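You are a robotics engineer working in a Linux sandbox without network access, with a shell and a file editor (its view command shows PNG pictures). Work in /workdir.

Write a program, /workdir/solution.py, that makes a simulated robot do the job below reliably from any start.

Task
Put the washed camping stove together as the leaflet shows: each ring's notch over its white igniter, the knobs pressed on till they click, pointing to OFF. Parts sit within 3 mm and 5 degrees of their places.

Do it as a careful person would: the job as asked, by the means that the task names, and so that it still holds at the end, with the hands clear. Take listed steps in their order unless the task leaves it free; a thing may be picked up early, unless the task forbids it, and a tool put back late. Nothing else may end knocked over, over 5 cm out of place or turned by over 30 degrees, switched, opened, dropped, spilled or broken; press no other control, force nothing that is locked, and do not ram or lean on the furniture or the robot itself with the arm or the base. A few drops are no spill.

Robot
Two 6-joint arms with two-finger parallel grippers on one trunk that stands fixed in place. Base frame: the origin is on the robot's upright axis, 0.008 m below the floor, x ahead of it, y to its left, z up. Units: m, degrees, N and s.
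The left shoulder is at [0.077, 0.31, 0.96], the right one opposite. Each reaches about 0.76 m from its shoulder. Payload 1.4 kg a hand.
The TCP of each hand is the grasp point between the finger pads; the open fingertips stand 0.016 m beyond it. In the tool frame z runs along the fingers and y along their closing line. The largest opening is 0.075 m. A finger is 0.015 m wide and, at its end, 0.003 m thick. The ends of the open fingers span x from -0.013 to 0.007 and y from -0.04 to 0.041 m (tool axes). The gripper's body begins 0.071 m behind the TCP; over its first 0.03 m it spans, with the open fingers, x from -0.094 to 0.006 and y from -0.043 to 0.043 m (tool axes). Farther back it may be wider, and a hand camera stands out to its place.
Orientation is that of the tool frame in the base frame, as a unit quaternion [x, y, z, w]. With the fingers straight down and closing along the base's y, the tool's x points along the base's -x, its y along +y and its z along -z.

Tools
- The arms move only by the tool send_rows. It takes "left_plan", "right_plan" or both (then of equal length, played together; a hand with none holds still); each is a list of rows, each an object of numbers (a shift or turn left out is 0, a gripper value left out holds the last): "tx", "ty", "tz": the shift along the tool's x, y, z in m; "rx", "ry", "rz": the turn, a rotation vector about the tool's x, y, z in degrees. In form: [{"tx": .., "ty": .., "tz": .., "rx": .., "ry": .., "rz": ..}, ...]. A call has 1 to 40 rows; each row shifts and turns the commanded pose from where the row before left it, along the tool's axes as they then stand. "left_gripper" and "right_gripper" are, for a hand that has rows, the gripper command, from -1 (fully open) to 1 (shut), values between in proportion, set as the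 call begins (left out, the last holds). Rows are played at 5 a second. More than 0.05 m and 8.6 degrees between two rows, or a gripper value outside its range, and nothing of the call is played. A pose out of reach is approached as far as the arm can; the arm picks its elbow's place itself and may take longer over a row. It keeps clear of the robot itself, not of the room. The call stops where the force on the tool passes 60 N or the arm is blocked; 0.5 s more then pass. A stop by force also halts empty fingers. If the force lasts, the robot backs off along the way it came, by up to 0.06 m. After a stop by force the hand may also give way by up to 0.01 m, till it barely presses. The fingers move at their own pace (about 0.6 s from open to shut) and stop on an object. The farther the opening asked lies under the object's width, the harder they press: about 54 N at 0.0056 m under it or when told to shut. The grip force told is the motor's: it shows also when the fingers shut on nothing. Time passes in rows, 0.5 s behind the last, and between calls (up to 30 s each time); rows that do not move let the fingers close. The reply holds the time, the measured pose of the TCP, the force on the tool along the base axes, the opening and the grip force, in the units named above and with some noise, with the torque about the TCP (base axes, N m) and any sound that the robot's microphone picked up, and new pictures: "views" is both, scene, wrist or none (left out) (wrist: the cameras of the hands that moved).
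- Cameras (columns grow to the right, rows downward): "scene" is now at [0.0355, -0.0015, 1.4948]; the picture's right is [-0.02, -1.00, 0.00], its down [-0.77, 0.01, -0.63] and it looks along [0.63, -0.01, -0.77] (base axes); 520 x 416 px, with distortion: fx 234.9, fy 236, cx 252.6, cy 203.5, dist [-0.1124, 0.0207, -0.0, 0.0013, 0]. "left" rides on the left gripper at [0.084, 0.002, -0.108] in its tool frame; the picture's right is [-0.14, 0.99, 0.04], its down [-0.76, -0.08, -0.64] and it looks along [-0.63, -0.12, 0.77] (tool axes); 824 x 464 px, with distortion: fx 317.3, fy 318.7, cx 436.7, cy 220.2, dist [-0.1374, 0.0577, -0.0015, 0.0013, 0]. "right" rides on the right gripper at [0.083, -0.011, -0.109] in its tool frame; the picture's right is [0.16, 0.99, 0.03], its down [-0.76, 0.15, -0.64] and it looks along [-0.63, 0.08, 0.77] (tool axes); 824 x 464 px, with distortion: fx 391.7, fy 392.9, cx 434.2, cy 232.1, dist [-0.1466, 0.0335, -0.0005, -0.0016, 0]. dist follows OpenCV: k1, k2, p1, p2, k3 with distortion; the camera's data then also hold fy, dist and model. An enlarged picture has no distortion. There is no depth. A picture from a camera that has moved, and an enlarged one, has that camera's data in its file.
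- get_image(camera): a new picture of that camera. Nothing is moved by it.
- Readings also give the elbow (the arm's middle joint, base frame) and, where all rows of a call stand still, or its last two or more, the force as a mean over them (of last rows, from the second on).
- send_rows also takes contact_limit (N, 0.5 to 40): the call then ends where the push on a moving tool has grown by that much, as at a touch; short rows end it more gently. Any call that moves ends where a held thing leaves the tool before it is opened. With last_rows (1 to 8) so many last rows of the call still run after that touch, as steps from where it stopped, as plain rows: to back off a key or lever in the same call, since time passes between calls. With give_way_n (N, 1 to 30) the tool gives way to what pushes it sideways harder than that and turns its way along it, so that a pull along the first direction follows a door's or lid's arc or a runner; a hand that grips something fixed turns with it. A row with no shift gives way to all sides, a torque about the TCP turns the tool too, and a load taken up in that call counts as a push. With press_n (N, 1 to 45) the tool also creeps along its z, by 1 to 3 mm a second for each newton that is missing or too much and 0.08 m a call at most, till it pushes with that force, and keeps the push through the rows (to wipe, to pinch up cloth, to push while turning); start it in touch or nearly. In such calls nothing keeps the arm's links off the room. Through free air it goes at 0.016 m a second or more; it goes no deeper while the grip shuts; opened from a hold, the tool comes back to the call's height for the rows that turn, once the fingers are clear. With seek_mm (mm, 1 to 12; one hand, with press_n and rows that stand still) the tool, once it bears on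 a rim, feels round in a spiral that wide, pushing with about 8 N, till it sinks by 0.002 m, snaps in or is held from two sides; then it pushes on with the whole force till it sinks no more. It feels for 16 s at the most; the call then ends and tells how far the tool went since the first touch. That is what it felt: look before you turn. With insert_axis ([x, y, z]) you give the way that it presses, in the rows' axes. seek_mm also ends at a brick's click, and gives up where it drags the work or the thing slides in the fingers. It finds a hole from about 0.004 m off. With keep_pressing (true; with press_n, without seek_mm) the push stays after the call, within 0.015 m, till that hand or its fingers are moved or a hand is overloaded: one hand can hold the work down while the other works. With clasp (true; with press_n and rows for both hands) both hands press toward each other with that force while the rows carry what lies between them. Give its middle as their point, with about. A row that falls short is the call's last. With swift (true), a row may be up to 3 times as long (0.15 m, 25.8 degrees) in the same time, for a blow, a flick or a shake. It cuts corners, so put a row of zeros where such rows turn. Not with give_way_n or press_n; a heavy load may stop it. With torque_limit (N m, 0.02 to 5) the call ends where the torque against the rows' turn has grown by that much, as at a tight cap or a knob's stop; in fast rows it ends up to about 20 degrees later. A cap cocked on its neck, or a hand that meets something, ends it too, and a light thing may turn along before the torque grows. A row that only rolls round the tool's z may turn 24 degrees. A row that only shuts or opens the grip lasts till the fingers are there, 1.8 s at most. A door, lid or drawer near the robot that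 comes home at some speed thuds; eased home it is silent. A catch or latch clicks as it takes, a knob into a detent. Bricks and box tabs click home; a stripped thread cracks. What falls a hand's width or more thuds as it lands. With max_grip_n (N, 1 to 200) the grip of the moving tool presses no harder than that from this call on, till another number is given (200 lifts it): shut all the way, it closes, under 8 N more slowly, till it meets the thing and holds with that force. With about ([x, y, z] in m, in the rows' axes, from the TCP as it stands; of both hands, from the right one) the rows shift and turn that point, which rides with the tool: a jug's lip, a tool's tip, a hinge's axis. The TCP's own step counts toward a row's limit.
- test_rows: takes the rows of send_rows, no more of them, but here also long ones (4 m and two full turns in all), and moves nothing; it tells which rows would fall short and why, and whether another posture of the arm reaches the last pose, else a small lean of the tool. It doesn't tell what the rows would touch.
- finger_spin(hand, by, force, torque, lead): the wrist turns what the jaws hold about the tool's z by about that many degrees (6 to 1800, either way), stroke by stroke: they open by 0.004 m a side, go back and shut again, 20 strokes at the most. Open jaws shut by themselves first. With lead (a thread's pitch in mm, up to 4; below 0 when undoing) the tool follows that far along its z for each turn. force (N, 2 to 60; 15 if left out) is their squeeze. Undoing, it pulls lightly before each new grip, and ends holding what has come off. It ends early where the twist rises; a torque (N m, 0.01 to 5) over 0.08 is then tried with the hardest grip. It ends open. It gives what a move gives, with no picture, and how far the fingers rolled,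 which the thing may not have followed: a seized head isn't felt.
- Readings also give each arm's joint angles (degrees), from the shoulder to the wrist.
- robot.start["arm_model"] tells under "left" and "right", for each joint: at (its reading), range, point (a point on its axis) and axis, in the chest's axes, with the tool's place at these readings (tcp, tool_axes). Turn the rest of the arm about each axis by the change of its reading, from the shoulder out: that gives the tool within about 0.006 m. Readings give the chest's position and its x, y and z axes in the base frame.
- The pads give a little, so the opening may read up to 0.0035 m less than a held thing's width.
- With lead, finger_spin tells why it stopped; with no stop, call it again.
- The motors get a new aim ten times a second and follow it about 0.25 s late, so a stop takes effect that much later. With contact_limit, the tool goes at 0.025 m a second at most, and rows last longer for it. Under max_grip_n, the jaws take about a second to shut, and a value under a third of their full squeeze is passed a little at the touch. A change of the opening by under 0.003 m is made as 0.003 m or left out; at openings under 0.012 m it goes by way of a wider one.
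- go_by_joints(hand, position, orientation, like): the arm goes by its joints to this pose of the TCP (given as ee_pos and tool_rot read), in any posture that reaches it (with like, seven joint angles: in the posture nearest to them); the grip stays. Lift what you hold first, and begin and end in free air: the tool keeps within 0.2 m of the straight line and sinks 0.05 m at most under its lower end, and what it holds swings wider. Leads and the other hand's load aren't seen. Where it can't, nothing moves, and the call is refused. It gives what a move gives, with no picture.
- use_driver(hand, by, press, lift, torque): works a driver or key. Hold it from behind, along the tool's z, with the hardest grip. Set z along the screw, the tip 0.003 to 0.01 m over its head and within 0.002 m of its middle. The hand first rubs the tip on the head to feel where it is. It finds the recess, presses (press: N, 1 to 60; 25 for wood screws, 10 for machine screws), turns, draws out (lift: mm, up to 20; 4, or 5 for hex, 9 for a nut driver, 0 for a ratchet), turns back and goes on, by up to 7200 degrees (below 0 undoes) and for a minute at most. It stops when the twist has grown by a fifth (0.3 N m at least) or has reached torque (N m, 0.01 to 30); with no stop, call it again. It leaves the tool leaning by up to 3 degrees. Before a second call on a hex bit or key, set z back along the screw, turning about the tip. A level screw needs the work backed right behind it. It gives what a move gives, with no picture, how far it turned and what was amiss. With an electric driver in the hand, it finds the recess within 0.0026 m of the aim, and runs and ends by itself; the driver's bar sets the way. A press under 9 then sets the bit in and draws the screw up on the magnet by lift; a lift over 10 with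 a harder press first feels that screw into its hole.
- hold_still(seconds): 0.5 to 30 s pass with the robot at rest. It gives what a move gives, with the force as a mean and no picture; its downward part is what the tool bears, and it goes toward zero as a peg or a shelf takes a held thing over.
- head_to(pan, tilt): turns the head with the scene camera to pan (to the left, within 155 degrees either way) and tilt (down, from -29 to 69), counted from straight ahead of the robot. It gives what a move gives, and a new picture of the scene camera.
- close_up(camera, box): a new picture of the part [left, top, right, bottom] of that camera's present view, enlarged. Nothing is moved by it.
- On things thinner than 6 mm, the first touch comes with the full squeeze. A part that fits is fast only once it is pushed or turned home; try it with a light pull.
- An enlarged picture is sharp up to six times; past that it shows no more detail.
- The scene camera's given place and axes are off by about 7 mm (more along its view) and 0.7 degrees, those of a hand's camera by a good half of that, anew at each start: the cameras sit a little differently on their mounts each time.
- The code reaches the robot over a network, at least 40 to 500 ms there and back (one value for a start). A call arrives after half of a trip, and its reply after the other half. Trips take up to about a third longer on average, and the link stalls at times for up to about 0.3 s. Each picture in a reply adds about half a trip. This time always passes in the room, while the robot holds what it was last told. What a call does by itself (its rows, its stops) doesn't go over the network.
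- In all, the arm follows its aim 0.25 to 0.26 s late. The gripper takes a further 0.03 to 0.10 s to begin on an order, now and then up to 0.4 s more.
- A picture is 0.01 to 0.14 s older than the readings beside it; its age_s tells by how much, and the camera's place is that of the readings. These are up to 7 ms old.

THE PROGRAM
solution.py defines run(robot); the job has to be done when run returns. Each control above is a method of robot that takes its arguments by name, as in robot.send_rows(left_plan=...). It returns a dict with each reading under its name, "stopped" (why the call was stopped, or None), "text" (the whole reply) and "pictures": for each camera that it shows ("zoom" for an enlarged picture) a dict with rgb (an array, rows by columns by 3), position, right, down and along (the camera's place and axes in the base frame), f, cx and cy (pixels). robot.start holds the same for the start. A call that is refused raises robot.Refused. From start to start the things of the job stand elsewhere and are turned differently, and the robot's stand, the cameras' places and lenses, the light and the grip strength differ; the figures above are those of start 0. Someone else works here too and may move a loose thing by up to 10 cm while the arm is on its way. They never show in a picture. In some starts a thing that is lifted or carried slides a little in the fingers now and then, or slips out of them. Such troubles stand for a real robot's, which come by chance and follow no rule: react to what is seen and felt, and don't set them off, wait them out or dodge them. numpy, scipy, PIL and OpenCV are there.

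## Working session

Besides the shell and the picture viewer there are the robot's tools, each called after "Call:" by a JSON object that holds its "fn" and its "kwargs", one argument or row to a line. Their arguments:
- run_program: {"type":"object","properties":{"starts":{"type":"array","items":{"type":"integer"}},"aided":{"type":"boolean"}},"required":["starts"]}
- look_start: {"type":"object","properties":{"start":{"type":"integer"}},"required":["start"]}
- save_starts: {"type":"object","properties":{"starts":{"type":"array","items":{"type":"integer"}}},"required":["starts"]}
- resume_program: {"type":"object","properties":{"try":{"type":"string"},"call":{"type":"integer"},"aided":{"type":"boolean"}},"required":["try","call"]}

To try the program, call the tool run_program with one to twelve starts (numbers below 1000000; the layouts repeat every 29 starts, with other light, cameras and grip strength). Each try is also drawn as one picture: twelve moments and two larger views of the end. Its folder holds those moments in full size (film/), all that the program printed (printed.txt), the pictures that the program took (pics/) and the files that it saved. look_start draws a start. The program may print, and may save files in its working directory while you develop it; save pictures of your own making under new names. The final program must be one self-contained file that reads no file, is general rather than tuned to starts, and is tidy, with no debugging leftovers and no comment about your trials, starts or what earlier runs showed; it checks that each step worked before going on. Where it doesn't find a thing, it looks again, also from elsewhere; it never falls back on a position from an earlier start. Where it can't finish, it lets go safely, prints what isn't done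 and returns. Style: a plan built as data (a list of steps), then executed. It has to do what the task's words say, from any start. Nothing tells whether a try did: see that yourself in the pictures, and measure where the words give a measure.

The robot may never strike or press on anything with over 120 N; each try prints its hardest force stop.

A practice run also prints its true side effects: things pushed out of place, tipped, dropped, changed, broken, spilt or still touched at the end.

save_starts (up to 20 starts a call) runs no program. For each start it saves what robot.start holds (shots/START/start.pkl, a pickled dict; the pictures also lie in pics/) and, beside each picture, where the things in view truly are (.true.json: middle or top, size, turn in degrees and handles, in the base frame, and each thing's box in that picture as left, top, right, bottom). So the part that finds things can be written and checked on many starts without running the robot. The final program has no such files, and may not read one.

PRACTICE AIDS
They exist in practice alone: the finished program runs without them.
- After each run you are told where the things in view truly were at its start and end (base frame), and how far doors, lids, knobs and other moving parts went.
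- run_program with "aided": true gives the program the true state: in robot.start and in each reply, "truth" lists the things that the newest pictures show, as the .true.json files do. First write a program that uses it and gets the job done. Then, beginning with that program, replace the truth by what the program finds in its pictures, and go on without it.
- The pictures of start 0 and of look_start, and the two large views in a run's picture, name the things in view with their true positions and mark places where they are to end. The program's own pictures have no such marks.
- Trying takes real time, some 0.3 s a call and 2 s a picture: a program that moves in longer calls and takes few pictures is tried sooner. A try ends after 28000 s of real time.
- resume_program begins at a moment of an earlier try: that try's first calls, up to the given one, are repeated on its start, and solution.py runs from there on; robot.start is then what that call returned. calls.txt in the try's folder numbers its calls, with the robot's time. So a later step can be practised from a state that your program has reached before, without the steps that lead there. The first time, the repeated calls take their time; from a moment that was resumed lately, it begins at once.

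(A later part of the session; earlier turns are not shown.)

```bash
cd /workdir && cat src/f_world.py src/g_planning.py
```

```text
# ---------------------------------------------------------------- what is known of the table

KINDS = ("ring", "cap", "support", "knob")
HEIGHT = {"ring": RING_TOP, "cap": 11, "support": 44.2, "knob": 25}
WEIGHT = {"ring": 0.3, "cap": 0.6, "support": 4.0, "knob": 0.2}    # roughly, in newtons
SYMMETRY = {"ring": 1, "cap": 24, "support": 4, "knob": 1}
SEAT_LEVEL = {"ring": BURNER_TOP - RING_SPIGOT, "cap": BURNER_TOP - RING_SPIGOT + RING_TOP - CAP_SPIGOT - 0.8,
              "support": -WELL_DEPTH, "knob": COLLAR_TOP}


@dataclass(eq=False)
class Part:
    kind: str
    size: str = ""
    pose: np.ndarray = None
    bay: int = None          # where on the stove it sits; None while it is loose
    tries: int = 0           # at getting it there

    def __str__(self):
        return f"{self.size} {self.kind}".strip()

    @property
    def radius(self):
        return {"support": 64.5, "knob": 18}.get(self.kind) or RING_RADIUS[self.size] + 2 * (self.kind == "cap")

    @property
    def outline(self):
        rim = circle(self.radius, 32)
        return rim * self.radius / abs(rim).max(1, keepdims=True) if self.kind == "support" else rim[::2]

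    @property
    def hull(self):
        """Points on the rims by which it can rest on a plane."""
        shares = {"ring": [(0.5, 0), (1, RING_SPIGOT), (1, RING_TOP)], "knob": [(1, 0), (1, 10), (0.45, 25)],
                  "cap": [(0.55, 0), (1, CAP_SPIGOT), (1, 9), (0.6, 11)], "support": [(1, 0), (1, HEIGHT["support"])]}
        return np.vstack([level(self.outline * share, z) for share, z in shares[self.kind]])

    @property
    def is_tumbled(self):
        return self.kind != "support" and self.pose is not None and tilt_of(self.pose) > 12 * DEG


@functools.lru_cache(maxsize=None)
def shape_of(kind, size, scale):
    maker = {"stove": stove_shape, "ring": ring_shape, "cap": cap_shape, "support": support_shape, "knob": knob_shape}
    return (maker[kind](size) if size else maker[kind]()).scaled(scale)


@dataclass
class World:
    stove: np.ndarray
    scale: float
    sizes: tuple             # of the burners, from left to right
    parts: list = field(default_factory=list)
    extent: np.ndarray = None    # points that are known to lie over the table
    margin: float = 3 * MM       # kept beside things

    @property
    def mm(self):
        """The length of one nominal millimetre."""
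        return self.scale * MM

    @property
    def table(self):
        return self.stove[2, 3] - STOVE_HEIGHT * self.mm

    def shape(self, part=None):
        return shape_of(part.kind, part.size, self.scale) if part else shape_of("stove", self.sizes, self.scale)

    def middle(self, part):
        return apply(part.pose, (0, 0, HEIGHT[part.kind] / 2 * self.mm))

    def on_stove(self, *point):
        return self.stove @ frame(origin=np.array(point) * self.mm)

    def seat(self, kind, bay):
        return self.on_stove(BAYS[bay], SPINDLE_Y if kind == "knob" else BURNER_Y, SEAT_LEVEL[kind])

    def move_stove(self, pose):
        for part in self.parts:
            if part.bay is not None:
                part.pose = pose @ inv(self.stove) @ part.pose
        self.stove = pose

    def floor(self, points):
        """The height of the table, the stove's top or a burner's well under each point."""
        x, y, _ = np.moveaxis(apply(inv(self.stove), points) / self.mm, -1, 0)
        in_well = (abs(wrapped(x, BAYS[2])) < WELL_HALF) & (abs(y - BURNER_Y) < WELL_HALF)
        on_top = (abs(x) < STOVE_HALF[0]) & (abs(y) < STOVE_HALF[1])
        return self.table + on_top * (STOVE_HEIGHT - in_well * WELL_DEPTH) * self.mm

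    def empty_bays(self, kind):
        return [bay for bay in range(len(BAYS)) if not any((part.kind, part.bay) == (kind, bay) for part in self.parts)]

    def loose(self, kind):
        return [part for part in self.parts if part.kind == kind and part.bay is None]

    def bay_for(self, part):
        """Where a part belongs; those that are all alike keep their order from left to right."""
        if part.bay is not None:
            return part.bay
        if part.size:
            return self.sizes.index(part.size)
        return self.empty_bays(part.kind)[sum(other.pose[1, 3] > part.pose[1, 3] for other in self.loose(part.kind))]

    def body(self, part):
        return apply(part.pose, part.hull * self.mm)

    def lying_over(self, part):
        """The parts that overlap this one from above, the highest last."""
        def top(thing):
            return self.body(thing)[:, 2].max()

        near = [other for other in self.parts
                if norm((self.middle(other) - self.middle(part))[:2]) < (other.radius + part.radius - 5) * self.mm]
        return sorted((other for other in near if top(other) > top(part)), key=top)

    def is_seated(self, part, bay):
        """Whether a part has sunk into its place, which then leaves it less play than the tolerances."""
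        miss = inv(self.seat(part.kind, bay)) @ part.pose
        turn = 0 if part.kind == "cap" else wrapped(yaw_of(miss), 2 * np.pi / SYMMETRY[part.kind])
        return (norm(miss[:2, 3]) < (4.5 if part.kind == "cap" else 2.8) * MM and abs(miss[2, 3]) < 1.6 * MM
                and tilt_of(miss) < 3 * DEG and abs(turn) < 3.5 * DEG)

    def screens(self, thing=None):
        """All that can hide a part, or the stove."""
        others = [(self.shape(part), part.pose) for part in self.parts if part is not thing]
        return others + [(self.shape(), self.stove)] * (thing is not None)

    def obstacles(self, moving):
        """Upright boxes with round corners: pose of the top, half sizes without the rounding, its radius."""
        boxes = [(self.stove, STOVE_HALF, 0), (self.on_stove(0, STOVE_HALF[1], -10), (STOVE_HALF[0] - 20, 22), 0),
                 (self.on_stove(0, 320, 220), (260, 100), 0)]    # the stove, its gas inlet, the leaflet
        for x, size in zip(BAYS, self.sizes):
            boxes += [(self.on_stove(x, BURNER_Y, BURNER_TOP), (0, 0), RING_RADIUS[size] + 1),
                      (self.on_stove(x, BURNER_Y, IGNITER_TOP), (0, 0), RING_RADIUS[size] - 2),
                      (self.on_stove(x, SPINDLE_Y, SPINDLE_TOP), (0, 0), 4)]
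        for part in self.parts:
            if part is not moving:
                square, body = part.radius * (part.kind == "support"), self.body(part)
                boxes.append((upright([*body.mean(0)[:2], body[:, 2].max()], yaw_of(part.pose)),
                              (square, square), part.radius - square))
        return boxes

    def gaps(self, points, moving=None):
        """How far each point is from the table and from all on it but the moving part."""
        gaps = points[..., 2] - self.table
        flat = points[..., :2] @ [1, 1j]
        for top, (length, width), radius in self.obstacles(moving):
            local = (flat - top[:2, 3] @ [1, 1j]) * np.exp(-1j * yaw_of(top))
            x, y = abs(local.real) - length * self.mm, abs(local.imag) - width * self.mm
            aside = np.where((x > 0) & (y > 0), np.sqrt(x * x + y * y), np.maximum(x, y)) - radius * self.mm
            gaps = np.minimum(gaps, np.maximum(aside - self.margin, points[..., 2] - top[2, 3]))
        return gaps

    def is_free(self, place):
        return self.gaps(place[:3, 3] + UP * 4 * MM) > 2 * MM
# ---------------------------------------------------------------- planning

LEANS = np.array([-10, 0, 10, 15, 20, 27, 34, 40, 45, 50, 55, 60, 65]) * DEG
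STOP_COST = 4            # of putting a part down on its way, against the awkwardness of a grip
SWING_ROOM = 26          # millimetres between the open fingers and a bar that lies askew to them
HOVER = 30 * MM          # a held part waits this far over the place where it is to stand
WAIST = {"ring": 18, "cap": 7, "knob": 5}    # the height at which a round part is widest
# The tilts in degrees at which a round part can come to rest, and the greatest from which it falls upright.
LYING = {"ring": (0, 48, 90, 180), "cap": (0, 180), "knob": (0, 88, 130, 180)}
TOPPLING = {"ring": 20, "cap": 76, "knob": 48}


@dataclass
class Grip:
    pose: np.ndarray         # of the tool, in the part's frame
    lean: float
    lever: float             # from the part's axis to the pads
    width: float
    opening: float
    cost: float


def pinch(point, heading, lean):
    """The tool pose whose fingertips reach down to a point and close on the upright line through it."""
    lowest = np.array([6.8 if lean >= 0 else -5.0, 0, 15.7]) * MM
    behind = 6 * MM * (np.cos(2 * lean) if lean >= 0 else -np.cos(3 * lean))
    return upright(point, heading) @ tool_pose((-behind, 0, 0), 0, lean) @ frame(origin=-lowest)


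def grips_for(part, mm):
    """Every way to pinch an upright part, up to its symmetry."""
    around = np.arange(24) * 15
    # headings, distance short of the part's axis, height of the fingertips, width, cost
    styles = {"ring": [(around[abs(wrapped(around, 180)) >= 30], 0, RING_SPIGOT + 3, 2 * part.radius, 0)],
              "cap": [([0], 0, 2, 2 * part.radius, 0)],
              "knob": [([90, 270], 0, 14, 12, 0), (around, 0, 2.5, 2 * part.radius, 1.5)],
              "support": [([0], short, 33, 7.5, (short - 31) / 12) for short in (31, 37, 43, 50, POST)]}
    grips = []
    for (headings, short, height, width, cost), lean in itertools.product(styles[part.kind], LEANS):
        pose = pinch((-short * mm, 0, height * mm), 0, lean)
        cost += ((lean - 10 * DEG) / (30 * DEG)) ** 2
        plays = ((12, 0), (5, 2)) + ((SWING_ROOM, 0.3),) * (short == POST)
        grips += [Grip(turned, lean, short * mm, width * mm, width * mm + play * MM, cost + extra)
                  for turned in upright((0, 0, 0), np.multiply(headings, DEG)) @ pose for play, extra in plays]
    return grips


@functools.lru_cache(maxsize=None)
def hand_balls(opening):
    """Middles and radii of balls that stand for the fingers, the gripper's body and the camera."""
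    sections, half, balls = np.array(FINGER_SECTIONS), opening / MM / 2, []
    for z in (15.7, 7, -2, -11, -19, -27, -35, -44, -53, -66):
        _, back, front, inner, outer = (np.interp(z, sections[:, 0], column) for column in sections.T)
        balls += [(x, side * (half + y), z, (15.7 - z) / 25)
                  for x, y in ((back, outer), (front, inner), (front, outer)) for side in (1, -1)]
    balls += [(x, y, z, 16) for x in (-84, -4) for y in (-33, 0, 33) for z in (-72, -100)]
    balls += [(40, 0, -125, 18)] + [(x, y, z, 15) for x, z in ((77, -114), (91, -130)) for y in (-15, 15)]
    balls = np.array(balls) * MM
    return balls[:, :3], balls[:, 3]


def hand_gaps(world, poses, opening, moving=None):
    middles, radii = hand_balls(round(opening, 3))
    return (world.gaps(apply(poses, middles), moving) - radii).min(-1)


def grip_costs(world, arm, part, grips, places):
    """For the part at each place and each grip, how awkward that is for the arm; inf if it can't be done."""
    poses = places[..., None, :, :] @ np.array([grip.pose for grip in grips])
    openings = np.array([grip.opening for grip in grips])
    costs = np.full(poses.shape[:-2], np.inf)
    hopeful = Posture(arm.side, poses).leeway > 0
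    for opening in set(openings):
        chosen = hopeful & (openings == opening)
        if chosen.any():
            tools, places_of = np.unique(poses[chosen].round(6), axis=0, return_inverse=True)
            leeway = np.minimum(arm.leeway(tools), arm.leeway(raised(tools, HOVER)))
            gap, gap_above = (hand_gaps(world, raised(tools, lift), opening, part) for lift in (0, 10 * MM))
            awkward = 2 * np.exp(-abs(leeway) / (10 * DEG)) + 7 * np.exp(-abs(gap_above) / (3 * MM))
            costs[chosen] = np.where((leeway > 0) & (gap > 0), awkward, np.inf)[places_of.ravel()]
    return costs + [grip.cost for grip in grips]


def swung_places(world, part):
    """(cost, place) of a pan support that closing fingers would swing round one of its posts."""
    post, options = frame(origin=(-POST * world.mm, 0, 0)), []
    for quarter, swing in itertools.product(range(4), (-35, -25, -15, -8, 8, 15, 25, 35)):
        place = part.pose @ upright((0, 0, 0), quarter * np.pi / 2) @ post @ upright((0, 0, 0), swing * DEG) @ inv(post)
        if world.gaps(apply(place, level(part.outline, 5) * world.mm), part).min() > 0:
            options.append((6 + abs(swing) / 10, place))
    return options


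def overhang(world, points):
    """How far each point lies outside the ground that the things show to be table."""
    things = np.vstack([world.extent] + [world.body(part) for part in world.parts])
    sides = ConvexHull(things[:, :2]).equations
    return (points[..., :2] @ sides[:, :2].T + sides[:, 2]).max(-1)


def free_spots(world, part):
    """Level spots amid the other things or on the stove with room for the part, the handiest first."""
    spots = apply(world.stove, grid(0.6, 0.02, np.eye(3)[:2]))
    reach = norm(part.outline, axis=1).max() * world.mm
    spots = spots[overhang(world, spots) < -reach]
    spots[:, 2] = world.floor(spots)
    rim = level(np.r_[circle(reach + 12 * MM, 24), circle(reach / 2, 8)], 3 * MM)
    is_level = (world.floor(spots[:, None] + level(circle(reach), 0)) == spots[:, 2:]).all(1)
    spots = spots[is_level & (world.gaps(spots[:, None] + rim, part).min(1) > 0)]
    room = (world.gaps(spots[:, None] + rim * [1.6, 1.6, 1], part) > 0).mean(1)
    chosen = []
    for spot in spots[np.argsort(norm(spots - [0.35, 0, world.table], axis=1) - room)]:
        if len(chosen) < 20 and all(norm(spot - other) > 0.06 for other in chosen):
            chosen.append(spot)
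    return chosen


def resting_places(world, part):
    """Poses in which the part can be put down and taken anew: on free spots, or a short hop away."""
    yaws = np.arange(0, 360 / SYMMETRY[part.kind], 30) * DEG
    hops = frame(origin=level(np.r_[circle(0.02, 8), circle(0.045, 12)], 0)) @ part.pose
    feet = apply(hops, level(np.r_[part.outline, part.outline / 2], 10) * world.mm)
    is_clear = (world.gaps(feet, part) > 5 * MM) & (overhang(world, feet) < 0.01)
    is_on_table = part.pose[2, 3] < world.table + 0.01 and tilt_of(part.pose) < 3 * DEG
    return np.concatenate([upright(spot, yaws) for spot in free_spots(world, part)] + [hops[is_clear.all(1) & is_on_table]])


@dataclass
class Leg:
    """One carry: the arm takes the part, seen as at `source`, by this grip and stands it at `goal`."""
    part: Part
    arm: object
    grip: Grip
    source: np.ndarray
    goal: np.ndarray
    last: bool


def carrying_leg(world, arms, part, seat, shunned):
    """The first carry on the easiest way to the seat, with stops to change hands or grips where needed.

    With shunned points, the way begins with a stop that is clear of them.
    """
    grips, count = grips_for(part, world.mm), SYMMETRY[part.kind]
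    alike = upright((0, 0, 0), np.arange(count) * 2 * np.pi / count)

    def costs_at(places, amid):
        return np.concatenate([grip_costs(amid, arm, part, grips, places) for arm in arms], -1)

    options = [(0, part.pose @ turn) for turn in alike] + (swung_places(world, part) if part.kind == "support" else [])
    extra, sources = map(np.array, zip(*options))
    facts = [(grip.lean, grip.lever, grip.width, grip.opening) for grip in grips]
    leans, levers, widths, openings = np.array(facts * len(arms)).T
    variety = np.random.default_rng(part.tries).random(len(leans)) * min(part.tries, 3)
    taking = costs_at(sources, world) + extra[:, None] + variety
    taking[np.ix_(extra > 0, openings < SWING_ROOM * MM)] = np.inf
    goals, roomy = (seat @ alike)[None], replace(world, margin=World.margin)
    standing = costs_at(goals, roomy) + np.clip(leans / (8 * DEG) - 5.5, 0, None) ** 2    # a flat hand sees little
    if part.kind == "knob":    # it is pressed on by its bar, best in a stiff posture
        tools = seat @ np.array([grip.pose for grip in grips])
        gives = np.concatenate([Posture(arm.side, tools).give(-40 * UP) for arm in arms])
        standing += np.where(widths > part.radius * world.mm, np.inf, 5 * (gives / MOST_GIVE) ** 6)
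    if part.kind == "support":    # it is heavy, and droops when it is held far from its middle
        standing += np.clip(levers / (5 * world.mm) - 7.5, 0, None) ** 2
    if shunned is not None or (taking.min(0) + standing[0].min(0)).min() > STOP_COST + 2:
        goals = np.r_[goals, resting_places(roomy, part)[:, None] @ alike]
        standing = np.concatenate([standing] + [costs_at(some, roomy) for some in np.array_split(goals[1:], 20)])
    easiest = standing.min(1)
    between = np.array([(row + easiest).min(1) for row in easiest]) + STOP_COST
    onward = np.r_[0, np.full(len(goals) - 1, np.inf)]
    for _ in range(3):
        onward = np.minimum(onward, (between + onward).min(1))
    if shunned is not None:
        apart = norm(goals[:, :1, :2, 3] - shunned[:, :2], axis=2).min(1)
        onward[0] = onward[apart < 1.4 * part.radius * world.mm + 0.01] = np.inf
    effort = 2 * WEIGHT[part.kind] * norm(goals[:, 0, :3, 3] - part.pose[:3, 3], axis=1) * (onward > 0)
    totals = taking.min(0) + easiest + (effort + onward)[:, None]
    stop, choice = np.unravel_index(totals.argmin(), totals.shape)
    if np.isinf(totals[stop, choice]):
        return None
    return Leg(part, arms[choice // len(grips)], grips[choice % len(grips)], sources[taking[:, choice].argmin()],
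               goals[stop][standing[stop][:, choice].argmin()], stop == 0)


def resting_on(world, part, poses, height):
    """The poses, raised or lowered till the part just touches a level plane."""
    return raised(poses, height - apply(poses, part.hull * world.mm)[..., 2].min(-1))


def righting_leg(world, arms, part):
    """A carry that swings a tumbled part round the closing line, as far toward upright as a hand can."""
    def lying(waist, bearing, tilt):
        return upright(waist, bearing) @ frame(rotation((0, tilt, 0))) @ raised(np.eye(4), -WAIST[part.kind] * world.mm)

    waist, tilt = apply(part.pose, UP * WAIST[part.kind] * world.mm), tilt_of(part.pose)
    depth = min(7 * MM, waist[2] - world.floor(waist) - 1 * MM)
    width, around = 2 * part.radius * world.mm, np.arange(0, 360, 15) * DEG
    grips = [Grip(inv(lying((0, 0, 0), 0, tilt)) @ pinch(-depth * UP, heading, lean), lean, 0, width, width + play * MM, extra)
             for heading in (0, np.pi) for lean in np.arange(-30, 70, 10) * DEG for play, extra in ((12, 0), (5, 2))]
    sources = lying(waist, np.arctan2(part.pose[1, 2], part.pose[0, 2]) + around, tilt)
    askew = norm(sources[:, :3, 2] - part.pose[:3, 2], axis=1)    # the closing pads put a little of that right
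    sources, askew = sources[askew < 0.4], askew[askew < 0.4]
    goals, remaining = [], []
    for rank, spot in enumerate(free_spots(world, part)):
        for end in np.r_[np.linspace(0, TOPPLING[part.kind], 6), LYING[part.kind][1:]]:
            topple = part.radius * world.mm * np.sin(end * DEG) ** 2 * (end <= TOPPLING[part.kind])
            goals += list(resting_on(world, part, upright(spot, around[::2]) @ lying((topple, 0, 0), 0, end * DEG), spot[2]))
            remaining += [end / 6 + 3 * STOP_COST * (end > TOPPLING[part.kind]) + rank / 5] * len(around[::2])
    legs = []
    for arm in arms:
        taking = grip_costs(world, arm, part, grips, sources) + 20 * askew[:, None]
        totals = taking.min(0) + grip_costs(replace(world, margin=World.margin), arm, part, grips, np.array(goals))
        totals += np.array(remaining)[:, None]
        goal, choice = np.unravel_index(totals.argmin(), totals.shape)
        legs.append((totals.min(), Leg(part, arm, grips[choice], sources[taking[:, choice].argmin()], goals[goal], False)))
    total, leg = min(legs, key=lambda pair: pair[0])
    return leg if total < np.inf else None


def next_leg(world, arms, part, seat, shunned=None):
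    """The next carry for the sake of a part: what lies over it goes first, and it is stood up before it travels."""
    if above := world.lying_over(part):
        return next_leg(world, arms, above[-1], world.seat(above[-1].kind, world.bay_for(above[-1])), world.body(part))
    return righting_leg(world, arms, part) if part.is_tumbled else carrying_leg(world, arms, part, seat, shunned)


def clearing_leg(world, arms, part, seat):
    """A carry that takes another loose part out of the way of the hand that is to fetch this one."""
    fixed = [other for other in world.parts if other.bay is not None or other is part]
    wish = next_leg(replace(world, parts=fixed), arms, part, seat)
    for other in world.parts:
        if wish and other not in fixed:
            tool, opening = wish.source @ wish.grip.pose, wish.grip.opening
            if hand_gaps(replace(world, parts=[other]), tool, opening) < 0:
                shunned = apply(tool, hand_balls(opening)[0])
                return next_leg(world, arms, other, world.seat(other.kind, world.bay_for(other)), shunned)
    return None


def plan_leg(world, arms, part, seat):
    """What to carry next; only where all else fails may the hand brush past things."""
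    for margin in World.margin - np.arange(4) * 3 * MM:
        errand = replace(world, margin=margin), arms, part, seat
        if leg := next_leg(*errand) or clearing_leg(*errand):
            trace("margin", margin)  #DEV
            return leg
    return None


def sweep(side, start, goal):
    """Closely spaced tool poses that swing round the shoulder from one pose to another."""
    ends, shoulder = np.array([start, goal]), SHOULDER * [1, side, 0]
    swings = Posture(side, ends).angles[:, 0]
    local = inv(upright(shoulder, swings)) @ ends
    headings = np.arctan2(-local[:, 0, 1], local[:, 1, 1])
    leans = inv(upright(local[:, :3, 3], headings)) @ local
    values = np.c_[swings, headings, local[:, :3, 3], [np.zeros(6), offset(*leans)]]
    turn = abs(np.diff(swings + headings)[0]) + norm(values[1, 5:])
    values = np.linspace(*values, 2 + int(max(norm(goal[:3, 3] - start[:3, 3]) / 0.025, turn / (7 * DEG))))
    return upright(shoulder, values[:, 0]) @ upright(values[:, 2:5], values[:, 1]) @ nudged(leans[0], values[:, 5:])


def within_reach(side, poses, bend=JOINT_LIMITS[0, 2] + 5 * DEG):
    """Each pose, drawn toward the shoulder till the arm gets there with its elbow bent so far."""
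    inward = unit((SHOULDER * [1, side, 0] - poses[..., :3, 3]) * [1, 1, 0])
    drawn_in = frame(origin=np.multiply.outer(np.arange(18) * 0.008, inward)) @ poses
    postures = Posture(side, drawn_in)
    leeway = np.minimum(postures.leeway, postures.angles[..., 2] - bend).clip(max=0)
    return np.take_along_axis(drawn_in, leeway.argmax(0)[None, ..., None, None], 0)[0]


def vantage(side, tool):
    """A pose over a grip from which the camera looks down on the part; a flat hand is tipped up for it."""
    excess = max(np.pi - tilt_of(tool) - 34 * DEG, 0)
    return within_reach(side, raised(tool, HOVER + 0.15 * excess) @ frame(rotation((0, excess, 0))), 56 * DEG)


def clear_path(world, arm, goal, opening):
    """A way for the hand and what it holds, no higher than the things below it call for."""
    path, lifts = sweep(arm.side, arm.pose, goal), np.arange(25) * 0.01
    poses = within_reach(arm.side, raised(path, lifts[:, None]))
    gaps = hand_gaps(world, poses, opening, arm.load)
    if arm.load:
        body = np.r_[arm.load.hull, level(arm.load.outline / 2, 0)] * world.mm
        gaps = np.minimum(gaps, world.gaps(apply(poses @ arm.hold, body), arm.load).min(-1))
    room, growth = (0.025 + 0.008 * WEIGHT[arm.load.kind], 0.4) if arm.load else (0.05, 0.12)    # loads make the arm trail
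    steps = np.arange(len(path)) * growth * room
    wanted = np.minimum(np.minimum(gaps[0, 0] + steps, gaps[0, -1] + steps[::-1]), room)
    needed = lifts[np.minimum(gaps, wanted).argmax(0)]
    tops = maximum_filter1d(np.where(needed > 0, path[:, 2, 3] + needed, 0), 3)
    tops = np.minimum(np.maximum.accumulate(tops), np.maximum.accumulate(tops[::-1])[::-1])
    chosen = np.clip(np.round((tops - path[:, 2, 3]) / lifts[1]), 0, len(lifts) - 1).astype(int)
    up, down = poses[:chosen[0], 0], poses[:chosen[-1], -1]
    return np.r_[up[2::2], poses[chosen, np.arange(len(path))], down[2::2][::-1], [goal]]


def way_out(world, part):
    """The level shift, if any, that frees a part from under the stove's rim or the edge of a neighbour."""
    ways = level(np.r_[[(0, 0)], circle(12 * MM, 12)], 0)
    gaps = world.gaps(apply(part.pose, level(part.outline, 20) * world.mm) + ways[:, None], part).min(1)
    is_hemmed_in = gaps[0] < 6 * MM and part.pose[2, 3] < world.table + 0.01
    return frame(origin=ways[gaps.argmax()] * is_hemmed_in)


def viewpoints(world, arm, count=6):
    """Tool poses, well apart in every joint, from which the hand's camera sees the stove."""
    poses = []
    for x, lean, swing, span in itertools.product((-170, -85, 0, 85, 170), (5, 20, 35), (-45, 0, 45), (0.22, 0.28, 0.34)):
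        target = world.on_stove(x, -30, 0)[:3, 3]
        heading = np.arctan2(*(target - SHOULDER * [1, arm.side, 1])[1::-1])
        pose = tool_pose((0, 0, 0), heading + swing * DEG, lean * DEG)
        poses.append(frame(pose[:3, :3], target - apply(pose @ arm.mount, span * unit(np.array([0, -0.25, 1])))))
    poses = np.array(poses)
    poses = poses[(Posture(arm.side, poses).leeway > 8 * DEG) & (poses[:, 2, 3] > world.stove[2, 3] + 0.09)]
    angles, chosen = Posture(arm.side, poses).angles * [3, 2, 1, 1, 1, 0.5], [poses[:, 2, 3].argmax()]
    while len(chosen) < count:
        chosen.append(norm(angles[:, None] - angles[chosen], axis=2).min(1).argmax())
    return poses[chosen]


def lookouts(world, arm):
    """Tool poses from which the hand's camera overlooks its side of the table, and behind things."""
    shoulder = upright(SHOULDER * [1, arm.side, 0], arm.side * np.array([25, -5, -35]) * DEG)
    return [swing @ tool_pose((out, 0, world.table + 0.26), 0, lean * DEG)
            for swing in shoulder for out, lean in ((0.27, 8), (0.44, 24))]
```

```bash
cd /workdir && cat src/_doc.txt src/a_geometry.py src/b_shape.py src/c_models.py src/d_vision.py
```

```text
"""Puts a camping stove together: burner rings, caps, pan supports and knobs, in the leaflet's order.

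Things are found by laying edge models of them on the cameras' pictures. The stove doubles as the
landmark against which each arm's errors are learnt. PLAN, at the end, lists the steps; run()
keeps taking the first one that the latest look at the table shows as not done.
"""
import copy
import functools
import itertools
import re
from dataclasses import dataclass, field, replace

import cv2
import numpy as np
from scipy.ndimage import maximum_filter1d, median_filter, uniform_filter1d
from scipy.signal import correlate
from scipy.spatial import ConvexHull
from scipy.spatial.transform import Rotation

MM = 0.001
DEG = np.pi / 180
UP = np.array([0.0, 0.0, 1.0])
inv = np.linalg.inv
norm = np.linalg.norm


# ---------------------------------------------------------------- geometry

def rotation(vectors):
    vectors = np.array(vectors, float)
    return Rotation.from_rotvec(vectors.reshape(-1, 3)).as_matrix().reshape(*vectors.shape, 3)


def rotation_vector(matrix):
    return Rotation.from_matrix(matrix[:3, :3]).as_rotvec()


def frame(axes=np.eye(3), origin=(0, 0, 0)):
    poses = np.tile(np.eye(4), (*np.broadcast_shapes(np.shape(axes)[:-2], np.shape(origin)[:-1]), 1, 1))
    poses[..., :3, :3], poses[..., :3, 3] = axes, origin
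    return poses


def upright(origin, yaw=0.0):
    return frame(rotation(np.multiply.outer(yaw, UP)), origin)


def raised(poses, height):
    return frame(origin=np.multiply.outer(height, UP)) @ poses


def apply(poses, points):
    origins = poses[..., None, :3, 3] if poses.ndim > 2 else poses[:3, 3]
    return np.asarray(points, float) @ poses[..., :3, :3].swapaxes(-1, -2) + origins


def nudged(poses, steps):
    """Each pose shifted by its step[:3] and turned by step[3:] about its own origin, in outer axes."""
    return frame(rotation(steps[..., 3:]) @ poses[..., :3, :3], poses[..., :3, 3] + steps[..., :3])


def offset(start, end):
    """The step that nudges one pose into another."""
    return np.r_[end[:3, 3] - start[:3, 3], rotation_vector(end[:3, :3] @ start[:3, :3].T)]


def yaw_of(pose):
    return np.arctan2(pose[1, 0] - pose[0, 1], pose[0, 0] + pose[1, 1])


def tilt_of(pose):
    return np.arccos(np.clip(pose[2, 2], -1, 1))


def wrapped(angle, period=2 * np.pi):
    return (angle + period / 2) % period - period / 2


def unit(vectors):
    return vectors / (norm(vectors, axis=-1, keepdims=True) + 1e-12)


def dot(a, b):
    return np.einsum("...i,...i->...", a, b)


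def circle(radius, corners=32, middle=(0, 0)):
    angles = np.arange(corners) * 2 * np.pi / corners
    return np.c_[np.cos(angles), np.sin(angles)] * radius + middle


def rectangle(x0, x1, y0, y1):
    return np.array([[x0, y0], [x1, y0], [x1, y1], [x0, y1]], float)


def level(outline, z):
    return np.c_[outline, np.full(len(outline), float(z))]


def distance(start, end):
    """How far apart two poses are, with a turn counted as its arc at a hand's length."""
    return norm(offset(start, end) * [1, 1, 1, 0.15, 0.15, 0.15])
# ---------------------------------------------------------------- shapes

DARK, SHADED, LIGHT = 0.0, 0.5, 1.0


class Shape:
    """A thing as the cameras see it: convex blocks, and short edges between faces of known tone.

    It is drawn in millimetres at nominal size and stored in metres. Each edge row holds its
    middle, its run, the normals of the faces on its left and right, and their two tones.
    """

    def __init__(self, tint=(0.75, 0.25, 0.0)):
        self.tint, self.is_toned = tint, True
        self.edges = np.zeros((0, 14))
        self.faces = []                  # the planes of each block
        self.balls = np.zeros((0, 4))    # and a ball round it

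    def add_edges(self, starts, ends, normals, tones, pieces=1):
        run = (ends - starts) / pieces * MM
        left, right = (np.broadcast_to(normal, starts.shape) for normal in normals)
        for piece in range(pieces):
            rows = np.c_[starts * MM + run * (piece + 0.5), run, left, right,
                         np.tile(tones, (len(starts), 1))]
            self.edges = np.r_[self.edges, rows]

    def add_mark(self, outline, tone=DARK, pieces=1, sides=slice(None)):
        """A flat patch of colour; the outline runs anticlockwise as seen from outside."""
        normal = unit(np.cross(outline[1] - outline[0], outline[2] - outline[1]))
        self.add_edges(outline[sides], np.roll(outline, -1, 0)[sides], (normal, normal),
                       (tone, DARK if tone == LIGHT else LIGHT), pieces)

    def add_block(self, corners):
        middle = corners.mean(0)
        self.balls = np.r_[self.balls, [np.r_[middle, norm(corners - middle, axis=1).max()] * MM]]
        self.faces.append(np.unique(ConvexHull(corners * MM).equations.round(6), axis=0))

    def add_loft(self, outlines, tones=DARK, pieces=(1, 2), solid=True):
        """A body through a stack of outlines; tones are those of its foot, each band and its top."""
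        stack = np.array(outlines, float)
        ahead = np.roll(stack, -1, 1)
        axis = np.tile(unit(stack[-1].mean(0) - stack[0].mean(0)), (1, stack.shape[1], 1))
        normals = np.r_[-axis, unit(np.cross((ahead - stack)[:-1], np.diff(stack, axis=0))), axis]
        tones = np.broadcast_to(tones, len(normals))
        for i, outline in enumerate(stack):
            self.add_edges(outline, ahead[i], normals[[i + 1, i]], tones[[i + 1, i]], pieces[0])
            if i:
                self.add_edges(stack[i - 1], outline, (np.roll(normals[i], 1, 0), normals[i]),
                               tones[[i, i]], pieces[1])
        if solid:
            self.add_block(stack.reshape(-1, 3))

    def add_turned(self, profile, tones=DARK, middle=(0, 0), corners=32):
        self.add_loft([level(circle(radius, corners, middle), z) for radius, z in profile], tones)

    def scaled(self, scale):
        shape = copy.copy(self)
        shape.edges = np.c_[self.edges[:, :6] * scale, self.edges[:, 6:]]
        shape.balls = self.balls * scale
        shape.faces = [faces * [1, 1, 1, scale] for faces in self.faces]
        return shape

    def untoned(self):
        """The shape with just its outlines and creases, of which either side may show darker."""
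        shape, flatness = copy.copy(self), dot(self.edges[:, 6:9], self.edges[:, 9:12])
        shape.edges = np.c_[self.edges[:, :12], np.outer(flatness < 0.6, [DARK, SHADED])][flatness < 0.9999]
        shape.tint, shape.is_toned = (0.3, 0.3, 0.4), False
        return shape

    def evidence(self, slopes):
        """How much a rise in brightness toward an edge's light side speaks for the edge."""
        return slopes if self.is_toned else 1.4 * abs(slopes)    # creases are faint

    def hides(self, points, eye, margin):
        """Which points lie behind this shape, grown by a margin, as seen from the eye."""
        hidden = np.zeros(len(points), bool)
        rays = eye - points
        sights = eye - self.balls[:, :3]
        passing = dot(sights, sights) - (unit(rays) @ sights.T) ** 2 < (self.balls[:, 3] + 2 * abs(margin)) ** 2
        for block in np.flatnonzero(passing.any(0)):
            near, faces = np.flatnonzero(passing[:, block]), self.faces[block]
            rate = rays[near] @ faces[:, :3].T + 1e-12
            cross = (margin - faces[:, 3] - points[near] @ faces[:, :3].T) / rate
            enter = np.where(rate < 0, cross, 0).max(1, initial=0)
            leave = np.where(rate > 0, cross, 1).min(1, initial=1)
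            hidden[near[enter < leave]] = True
        return hidden

    def seen_from(self, eye):
        """The edges that show from the eye, and for each +1 if its left is the darker side, else -1."""
        sight = unit(eye - self.edges[:, :3])
        facing = np.c_[dot(sight, self.edges[:, 6:9]), dot(sight, self.edges[:, 9:12])] > 0
        left, right = np.where(facing, self.edges[:, 12:], LIGHT).T
        shown = np.flatnonzero(left != right)
        # A toned outline is lost in front of the same shape as well as behind it.
        start = np.where(facing[shown].all(1) | (not self.is_toned), 0.5 * MM, -0.3)[:, None]
        shown = shown[~self.hides(self.edges[shown, :3] + sight[shown] * start, eye, -0.05 * MM)]
        return shown, np.sign(right - left)[shown]
# ---------------------------------------------------------------- the stove, its parts and the fingers

# Nominal millimetres. The stove's frame lies in the middle of its top plate, x to the right, y to the back.
STOVE_HALF, STOVE_HEIGHT = (240, 120), 58.2
BAYS, BURNER_Y, SPINDLE_Y = (-155, 0, 155), 33.6, -86.4
WELL_HALF, WELL_DEPTH, SPINDLE_WIDTH = 65.5, 4.9, 6
BURNER_TOP, IGNITER_TOP, SPINDLE_TOP, COLLAR_TOP = 7.6, 18, 12.7, 2.7
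DOTS = ((-24.9, -86.35, 3.84), (-17.0, -107.85, 2.26))
RING_RADIUS = {"small": 19, "medium": 23, "large": 27}
RING_SLOTS = {"small": 16, "medium": 19, "large": 22}
RING_SPIGOT, RING_TOP, NOTCH, CAP_SPIGOT, POST = 11, 25, 7, 5, 59
# Cuts through a finger, in the tool frame: z, back x, front x, inner y, outer y.
FINGER_SECTIONS = ((-53, -80, 6.6, 2.4, 24.7), (-35, -49.9, 6.6, 2.4, 17.25), (-11, -28.8, 6.6, 0.55, 7.3),
                   (15, -6.3, 6.8, 0, 2.5), (16.2, -3.95, 5.0, 0, 2.45))


def stove_shape(sizes):
    shape = Shape(tint=(0.0, 0.8, 0.2))
    wall = np.array([[-60, WELL_HALF, -WELL_DEPTH], [60, WELL_HALF, -WELL_DEPTH],
                     [60, WELL_HALF, -0.4], [-60, WELL_HALF, -0.4]])
    for x, size in zip(BAYS, sizes):
        radius, middle = RING_RADIUS[size] + 0.9, (x, BURNER_Y)
        for dx, y, dot_radius in DOTS:
            shape.add_mark(level(circle(dot_radius, 20, (x + dx, y)), 0))
        shape.add_mark(level([[x, -66.42], [x + 4.36, -58.26], [x - 4.36, -58.26]], 0), pieces=5)
        for side in range(4):
            shape.add_mark(apply(upright([*middle, 0], side * np.pi / 2), wall), pieces=16, sides=[0, 2])
        shape.add_loft([level(circle(radius, 48, middle), z) for z in (-WELL_DEPTH, 8.0)],
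                       (LIGHT, SHADED, LIGHT), solid=False)
        shape.add_block(np.vstack([level(circle(radius, 12, middle), z) for z in (-WELL_DEPTH, 7.0)]))
        add_bore(shape, radius / 2 + 0.15, 8.1, middle)
    shape.add_block(np.vstack([level(rectangle(-240, 240, -119, 120), z) for z in (-STOVE_HEIGHT, -WELL_DEPTH - 0.5)]))
    return shape


def add_bore(shape, radius, z, middle=(0, 0)):
    """The mouth of a round hole, whose far wall shows darker than the face around it."""
    rim, inward = level(circle(radius, 32, middle), z), -level(circle(1, 32), 0)
    shape.add_edges(rim, np.roll(rim, -1, 0), (inward, inward), (SHADED, LIGHT))


def slot_angles(size):
    """Where a ring's flame slots lie, counted from its notch."""
    first = np.arcsin(NOTCH / 2 / RING_RADIUS[size]) + 12.2 * DEG
    return np.linspace(first, 2 * np.pi - first, RING_SLOTS[size])


def ring_shape(size):
    """A burner ring standing on its spigot, with the notch toward -y."""
    shape, radius = Shape(), RING_RADIUS[size]
    side = np.array([[radius + 0.1, y, z] for y, z in rectangle(-0.8, 0.8, 20.3, RING_TOP)])
    top = level(rectangle(radius - 1.9, radius + 0.1, -0.8, 0.8), RING_TOP)
    for angle in slot_angles(size):
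        turn = upright((0, 0, 0), angle - np.pi / 2)
        shape.add_mark(apply(turn, top), sides=[0, 2, 3])
        shape.add_mark(apply(turn, side), sides=[1, 3], pieces=2)
        shape.add_mark(apply(turn, side), sides=[0])
    shape.add_mark(level(circle(radius / 2 - 4.0, 24), 18.2))
    add_bore(shape, radius - 8.15, RING_TOP - 0.45)
    profile = [(radius / 2, 0.3), (radius / 2, RING_SPIGOT), (radius, RING_SPIGOT), (radius, RING_TOP - 0.2),
               (radius - 8.15, RING_TOP - 0.2), (radius - 8.15, 18.2)]
    shape.add_loft([level(circle(size), z) for size, z in profile], LIGHT, pieces=(1, 3), solid=False)
    inner, outer = circle(radius - 7.8, 12), circle(radius - 0.5, 12)
    for i in range(12):
        wall = np.array([inner[i - 1], inner[i], outer[i], outer[i - 1]])
        shape.add_block(np.r_[level(wall, RING_SPIGOT), level(wall, RING_TOP - 0.3)])
    shape.add_block(np.r_[level(circle(radius / 2, 12), 0), level(circle(radius / 2, 12), 17)])
    shape.add_block(np.r_[level(inner, RING_SPIGOT), level(inner, 17)])
    return shape


def cap_shape(size):
    shape, radius = Shape(), RING_RADIUS[size] + 2
    shape.add_turned([(radius, CAP_SPIGOT), (radius, 9.15), (radius - 1, 9.9), (radius * 0.6, 10.6), (1, 11)],
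                     corners=64)
    shape.add_turned([(radius - 11.2, 0.4), (radius - 11.2, CAP_SPIGOT - 0.1)], corners=48)
    return shape


def knob_shape():
    """A knob with its white pointer toward +y."""
    def bar(radius, z):
        corner = circle(radius, 8, (3.2, 13.25))[:3]
        half = np.r_[corner, corner[::-1] * [-1, 1]]
        return level(np.r_[half, -half], z)

    shape = Shape()
    shape.add_turned([(3.3, 3), (3.3, 0.4), (18, 0.4), (18, 9.55), (16, 11.75)], corners=48)
    shape.add_loft([bar(2.77, 11), bar(2.77, 21.85), bar(1.96, 23.8), bar(0.3, 24.6)], pieces=(3, 3))
    shape.add_mark(level(rectangle(-1.57, 1.57, 1.9, 14.1), 25), LIGHT, pieces=5)
    return shape


def support_shape():
    shape = Shape()
    bars = ((rectangle(57.75, 64.25, -64.25, 64.25), 0.3, 6.95, (14, 1)),
            (rectangle(54.1, 64.0, -3.75, 3.75), 2.0, 44.2, (1, 6)),
            (rectangle(21.6, 64.0, -3.75, 3.75), 36.3, 44.2, (6, 2)))
    for side, (outline, foot, top, pieces) in itertools.product(range(4), bars):
        turn = upright((0, 0, 0), side * np.pi / 2)
        shape.add_loft([apply(turn, level(outline, z)) for z in (foot, top)], pieces=pieces)
    shape.edges = shape.edges[norm(shape.edges[:, 3:6], axis=1) > 1.0 * MM]
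    return shape


@functools.lru_cache(maxsize=None)
def finger_shape(width):
    """Both fingers and the body behind them, in the tool frame."""
    shape, half = Shape(), width / MM / 2
    for side in (1, -1):
        stack = [level(rectangle(back, front, *sorted([side * (half + inner), side * (half + outer)])), z)
                 for z, back, front, inner, outer in FINGER_SECTIONS]
        shape.add_loft(stack, pieces=(3, 10), solid=False)
        for lower, upper in zip(stack, stack[1:]):
            shape.add_block(np.r_[lower, upper])
    shape.edges = shape.edges[(shape.edges[:, 2] > -52.9 * MM) & (shape.edges[:, 0] > -40 * MM)]
    shape.add_block(np.vstack([level(rectangle(-96, 7, -half - 27, half + 27), z) for z in (-200, -54)]))
    return shape
# ---------------------------------------------------------------- vision

class View:
    """One picture. told is the camera's pose as the robot reports it, pose the best known one."""

    def __init__(self, picture):
        self.rgb = picture["rgb"]
        self.size = np.array(self.rgb.shape[1::-1])
        self.focal = np.array([picture["f"], picture.get("fy", picture["f"])])
        self.middle = np.array([picture["cx"], picture["cy"]])
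        self.dist = picture.get("dist", np.zeros(5))
        axes = Rotation.from_matrix(np.c_[picture["right"], picture["down"], picture["along"]])
        self.told = self.pose = frame(axes.as_matrix(), picture["position"])
        self.cache = {}

    @property
    def eye(self):
        return self.pose[:3, 3]

    def project(self, points):
        local = (points - self.eye) @ self.pose[:3, :3]
        depth = np.maximum(local[..., 2], 1e-4)
        x, y = local[..., 0] / depth, local[..., 1] / depth
        k1, k2, p1, p2, k3 = self.dist
        r = np.minimum(x * x + y * y, 3.5)
        gain = 1 + r * (k1 + r * (k2 + r * k3)) + 2 * np.clip(p1 * y + p2 * x, -0.1, 0.1)
        return np.stack([x * gain + p2 * r, y * gain + p1 * r], -1) * self.focal + self.middle

    def holds(self, pixels, border=3):
        return ((pixels > border) & (pixels < self.size - 1 - border)).all(-1)

    def pixel_size(self, points):
        return np.maximum((points - self.eye) @ self.pose[:3, 2], 0.02) / self.focal[0]

    def relief(self, tint, blur):
        """The brightness less its soft shadows, and the direction of its gradient, fading out where that is weak."""
        if (tint, blur) not in self.cache:
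            grey = self.rgb.astype(np.float32) @ np.array(tint, np.float32)
            grey, soft = (cv2.GaussianBlur(grey, (0, 0), size) for size in (blur, 3 * blur))
            slopes = np.dstack(np.gradient(grey - 0.8 * soft)[::-1])
            slopes /= np.hypot(norm(slopes, axis=2), (grey + 30) / (28 * blur))[..., None]
            self.cache[tint, blur] = grey - 0.8 * soft, slopes
        return self.cache[tint, blur]


def sample(image, pixels, method=cv2.INTER_LINEAR):
    return cv2.remap(image, np.clip(pixels, -9, 9999).astype(np.float32), None, method)


def in_sight(points, eye, screens):
    free = np.ones(len(points), bool)
    for screen, place in screens:
        free &= ~screen.hides(apply(inv(place), points), apply(inv(place), eye), 1.2 * MM)
    return free


def visible_edges(shape, pose, eye, screens):
    """Middles and runs (darker side on the left) of the edges that no screen hides, in the shape's frame."""
    shown, sign = shape.seen_from(apply(inv(pose), eye))
    points, runs = shape.edges[shown, :3], shape.edges[shown, 3:6] * sign[:, None]
    free = in_sight(apply(pose, points), eye, screens)
    return points[free], runs[free]


def drawn(view, pose, points, runs):
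    """Edges in a picture: their pixels, their normals toward the light side, and their lengths."""
    pixels = view.project(apply(pose, points))
    along = (view.project(apply(pose, points + runs / 10)) - pixels) * 10
    return pixels, unit(along)[:, ::-1] * [-1, 1], norm(along, axis=1)


def grid(reach, step, axes):
    ticks = np.arange(-round(reach / step), round(reach / step) + 1) * step
    return np.array(list(itertools.product(ticks, repeat=len(axes)))) @ axes


def shifts(reach, step, axes=np.eye(3)[:2]):
    return frame(origin=grid(reach, step, axes))


def turns(reach, step, centre):
    return frame(rotation(grid(reach, step, np.eye(3))), centre) @ frame(origin=-centre)


def match(view, shape, poses, moves, grain, screens=(), keep=1):
    """Try each move on each pose of the shape; (score, pose) of every pose's best few, the best first."""
    results = []
    for pose in poses:
        points, runs = visible_edges(shape, pose, view.eye, screens)
        pixels, normals, lengths = drawn(view, pose, points, runs)
        used = np.flatnonzero(view.holds(pixels))
        used = used[::1 + len(used) // 300]
        if len(used) < 12:
            continue
        points = apply(pose, points[used])
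        blur = max(0.75, round(2 * grain / np.median(view.pixel_size(points))) / 2)
        weights = np.minimum(lengths[used], 4 * blur)
        moved = points @ moves[:, :3, :3].transpose(0, 2, 1) + moves[:, None, :3, 3]
        slopes = sample(view.relief(shape.tint, blur)[1], view.project(moved))
        scores = shape.evidence(dot(slopes, normals[used])) @ weights / weights.sum()
        results += [(scores[i], moves[i] @ pose) for i in np.argsort(-scores)[:keep]]
    return sorted(results, key=lambda result: -result[0])


def nearest_steps(view, shape, pixels, normals, lengths, reach):
    """Along each normal, the strongest nearby step from dark to light: its pixel and its steepness."""
    grey, ticks = view.relief(shape.tint, 0.75)[0], np.arange(-reach - 1, reach + 1.01, 0.5)
    across = pixels[:, None] + normals[:, None] * ticks[:, None]
    along = (normals[:, ::-1] * [1, -1] * np.minimum(lengths, 8)[:, None])[:, None]
    profile = sum(sample(grey, across + along * share, cv2.INTER_CUBIC) for share in (-0.25, 0, 0.25)) / 3
    slope = shape.evidence(profile[:, 2:] - profile[:, :-2])
    before, here, after, ticks = slope[:, :-2], slope[:, 1:-1], slope[:, 2:], ticks[2:-2]
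    peaks = np.where((here >= before) & (here > after), here, 0)
    best = np.arange(len(pixels)), (peaks * np.exp(-(ticks / reach) ** 2)).argmax(1)
    bend = np.minimum(before[best] - 2 * here[best] + after[best], -1e-6)
    shift = ticks[best[1]] + np.clip((before[best] - after[best]) / bend, -1, 1) / 4
    return pixels + normals * shift[:, None], peaks[best]


@dataclass
class Fit:
    pose: np.ndarray
    share: float = 0.0       # of the edges that should show, those found in place
    count: int = 0
    quality: float = 0.0     # the share, lessened where the picture's edges run another way
    doubt: np.ndarray = field(default_factory=lambda: np.eye(6))


def fit(views, shape, guess, spread, reaches, screens=(), about=None, start=None):
    """Lay a shape's edges on those of pictures taken from one place.

    spread is how far the guess may be off along and round the axes of the frame `about`
    (by default upright at the guess); reaches are the search widths of the rounds, in metres.
    """
    about = frame(origin=guess[:3, 3]) if about is None else about
    prior = np.diag(np.asarray(spread, float) ** -2)
    step = np.zeros(6) if start is None else offset(np.eye(4), inv(about) @ start @ inv(guess) @ about)
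    result = Fit(guess)

    def moved(by):
        return about @ nudged(np.eye(4), by) @ inv(about) @ guess

    for reach in reaches:
        pose = moved(step)
        points, runs = visible_edges(shape, pose, views[0].eye, screens)
        seen, facts = [], []
        for view in views:
            pixels, normals, lengths = drawn(view, pose, points, runs)
            used = view.holds(pixels, 5)
            if used.sum() < 4:
                continue
            pixel = view.pixel_size(apply(pose, points[used]))
            width = max(2, round(reach / np.median(pixel)))
            found, steepness = nearest_steps(view, shape, pixels[used], normals[used], lengths[used], width)
            seen.append((view, points[used], found, normals[used]))
            facts.append(np.c_[np.minimum(lengths[used] / 3, 1), steepness > 1.7,
                               np.hypot(0.25, 0.1 * MM / pixel), np.full(len(found), width)])
        if not seen:
            return Fit(guess)
        weight, sharp, noise, width = np.vstack(facts).T

        def misses(by):
            place = moved(by)
            return np.concatenate([dot(view.project(apply(place, where)) - found, normals)
                                   for view, where, found, normals in seen], -1)

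        for narrowing in (2, 4, 6, 8):
            miss = misses(step)
            slope = (misses(step + np.eye(6) * 1e-6) - miss) * 1e6
            trust = weight * sharp / noise ** 2 / (1 + (miss / np.maximum(2 * noise, width / narrowing)) ** 2) ** 2
            doubt = inv(slope * trust @ slope.T / 4 + prior)
            step = step - doubt @ (slope * trust @ miss / 4 + prior @ step)
        good = sharp * (abs(misses(step)) < 3 * noise)
        result = Fit(moved(step), good @ weight / weight.sum(), int(good @ weight), 0.0, doubt)
    agreement = np.concatenate([dot(sample(view.relief(shape.tint, 0.75)[1], found[None])[0], normals)
                                for view, _, found, normals in seen])
    result.quality = (good * np.maximum(shape.evidence(agreement), 0)) @ weight / weight.sum()
    return result


class TopView:
    """Pictures laid out on a level plane, as seen from above."""

    CORNER, CELL, CELLS = np.array([0.14, -0.9]), 1.6 * MM, (510, 1150)

    def __init__(self, views, height):
        self.height = height
        points = self.place(np.dstack(np.indices(self.CELLS)))
        self.rgb = np.zeros((*self.CELLS, 3), np.float32)
        self.known = np.zeros(self.CELLS, bool)
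        for view in views:
            pixels = view.project(points)
            inside = view.holds(pixels)
            self.rgb[inside] = sample(view.rgb, pixels)[inside]
            self.known |= inside

    def place(self, cells):
        flat = self.CORNER + cells * self.CELL
        return np.concatenate([flat, np.full_like(flat[..., :1], self.height)], -1)

    def at(self, image, points):
        return sample(image, ((points[..., :2] - self.CORNER) / self.CELL)[None, :, ::-1])[0]

    def blurred(self, image, size):
        return cv2.GaussianBlur(image, (0, 0), size / self.CELL)

    def grain(self):
        """Twice the direction across the edges, as complex numbers that fade out where there is none."""
        rgb = self.blurred(self.rgb, 1.2 * MM)
        down, across = np.gradient(rgb, axis=(0, 1))
        squared = (down + 1j * across) ** 2
        return squared.sum(2) / (abs(squared).sum(2) + (1 + norm(rgb, axis=2) / 50) ** 2)

    def disc(self, size):
        return cv2.getStructuringElement(cv2.MORPH_ELLIPSE, (int(size / self.CELL) | 1,) * 2)

    def peaks(self, image, apart, least, most):
        """Places of the highest local maxima that lie some way apart."""
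        cells = np.argwhere((image >= cv2.dilate(image, self.disc(apart))) & (image > least) & self.known)
        chosen = []
        for point in self.place(cells[np.argsort(-image[tuple(cells.T)])]):
            if len(chosen) < most and all(norm(point - other) > apart for other in chosen):
                chosen.append(point)
        return chosen


def stove_guesses(views, height):
    """(pose, scale) at which the red dots on the stove's top would explain small red spots."""
    top = TopView(views, height)
    red = top.blurred((top.rgb[..., 0] - top.rgb[..., 1]) / (top.rgb.sum(2) + 60), 1.2 * MM)
    rim = top.disc(22 * MM)
    rim[1:-1, 1:-1] &= 1 - cv2.erode(rim, np.ones((3, 3)))[1:-1, 1:-1]
    spots = red - cv2.dilate(red, rim)
    nearby = np.clip(cv2.dilate(spots, top.disc(10 * MM)), 0, 0.08)
    dots = np.array([[bay + x, y, 0] for bay in BAYS for x, y, _ in DOTS]) * MM
    guesses = []
    for left, right in itertools.permutations(top.peaks(spots, 15 * MM, 0.03, 40), 2):
        scale = norm(right - left) / (BAYS[2] * MM)
        if 0.8 < scale < 1.25:
            for first in (0, 2):
                pose = upright(left, np.arctan2(*(right - left)[1::-1])) @ frame(origin=-dots[first] * scale)
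                guesses.append((top.at(nearby, apply(pose, dots * scale)).sum(), pose, scale))
    return [guess[1:] for guess in sorted(guesses, key=lambda guess: -guess[0])[:4]]
```

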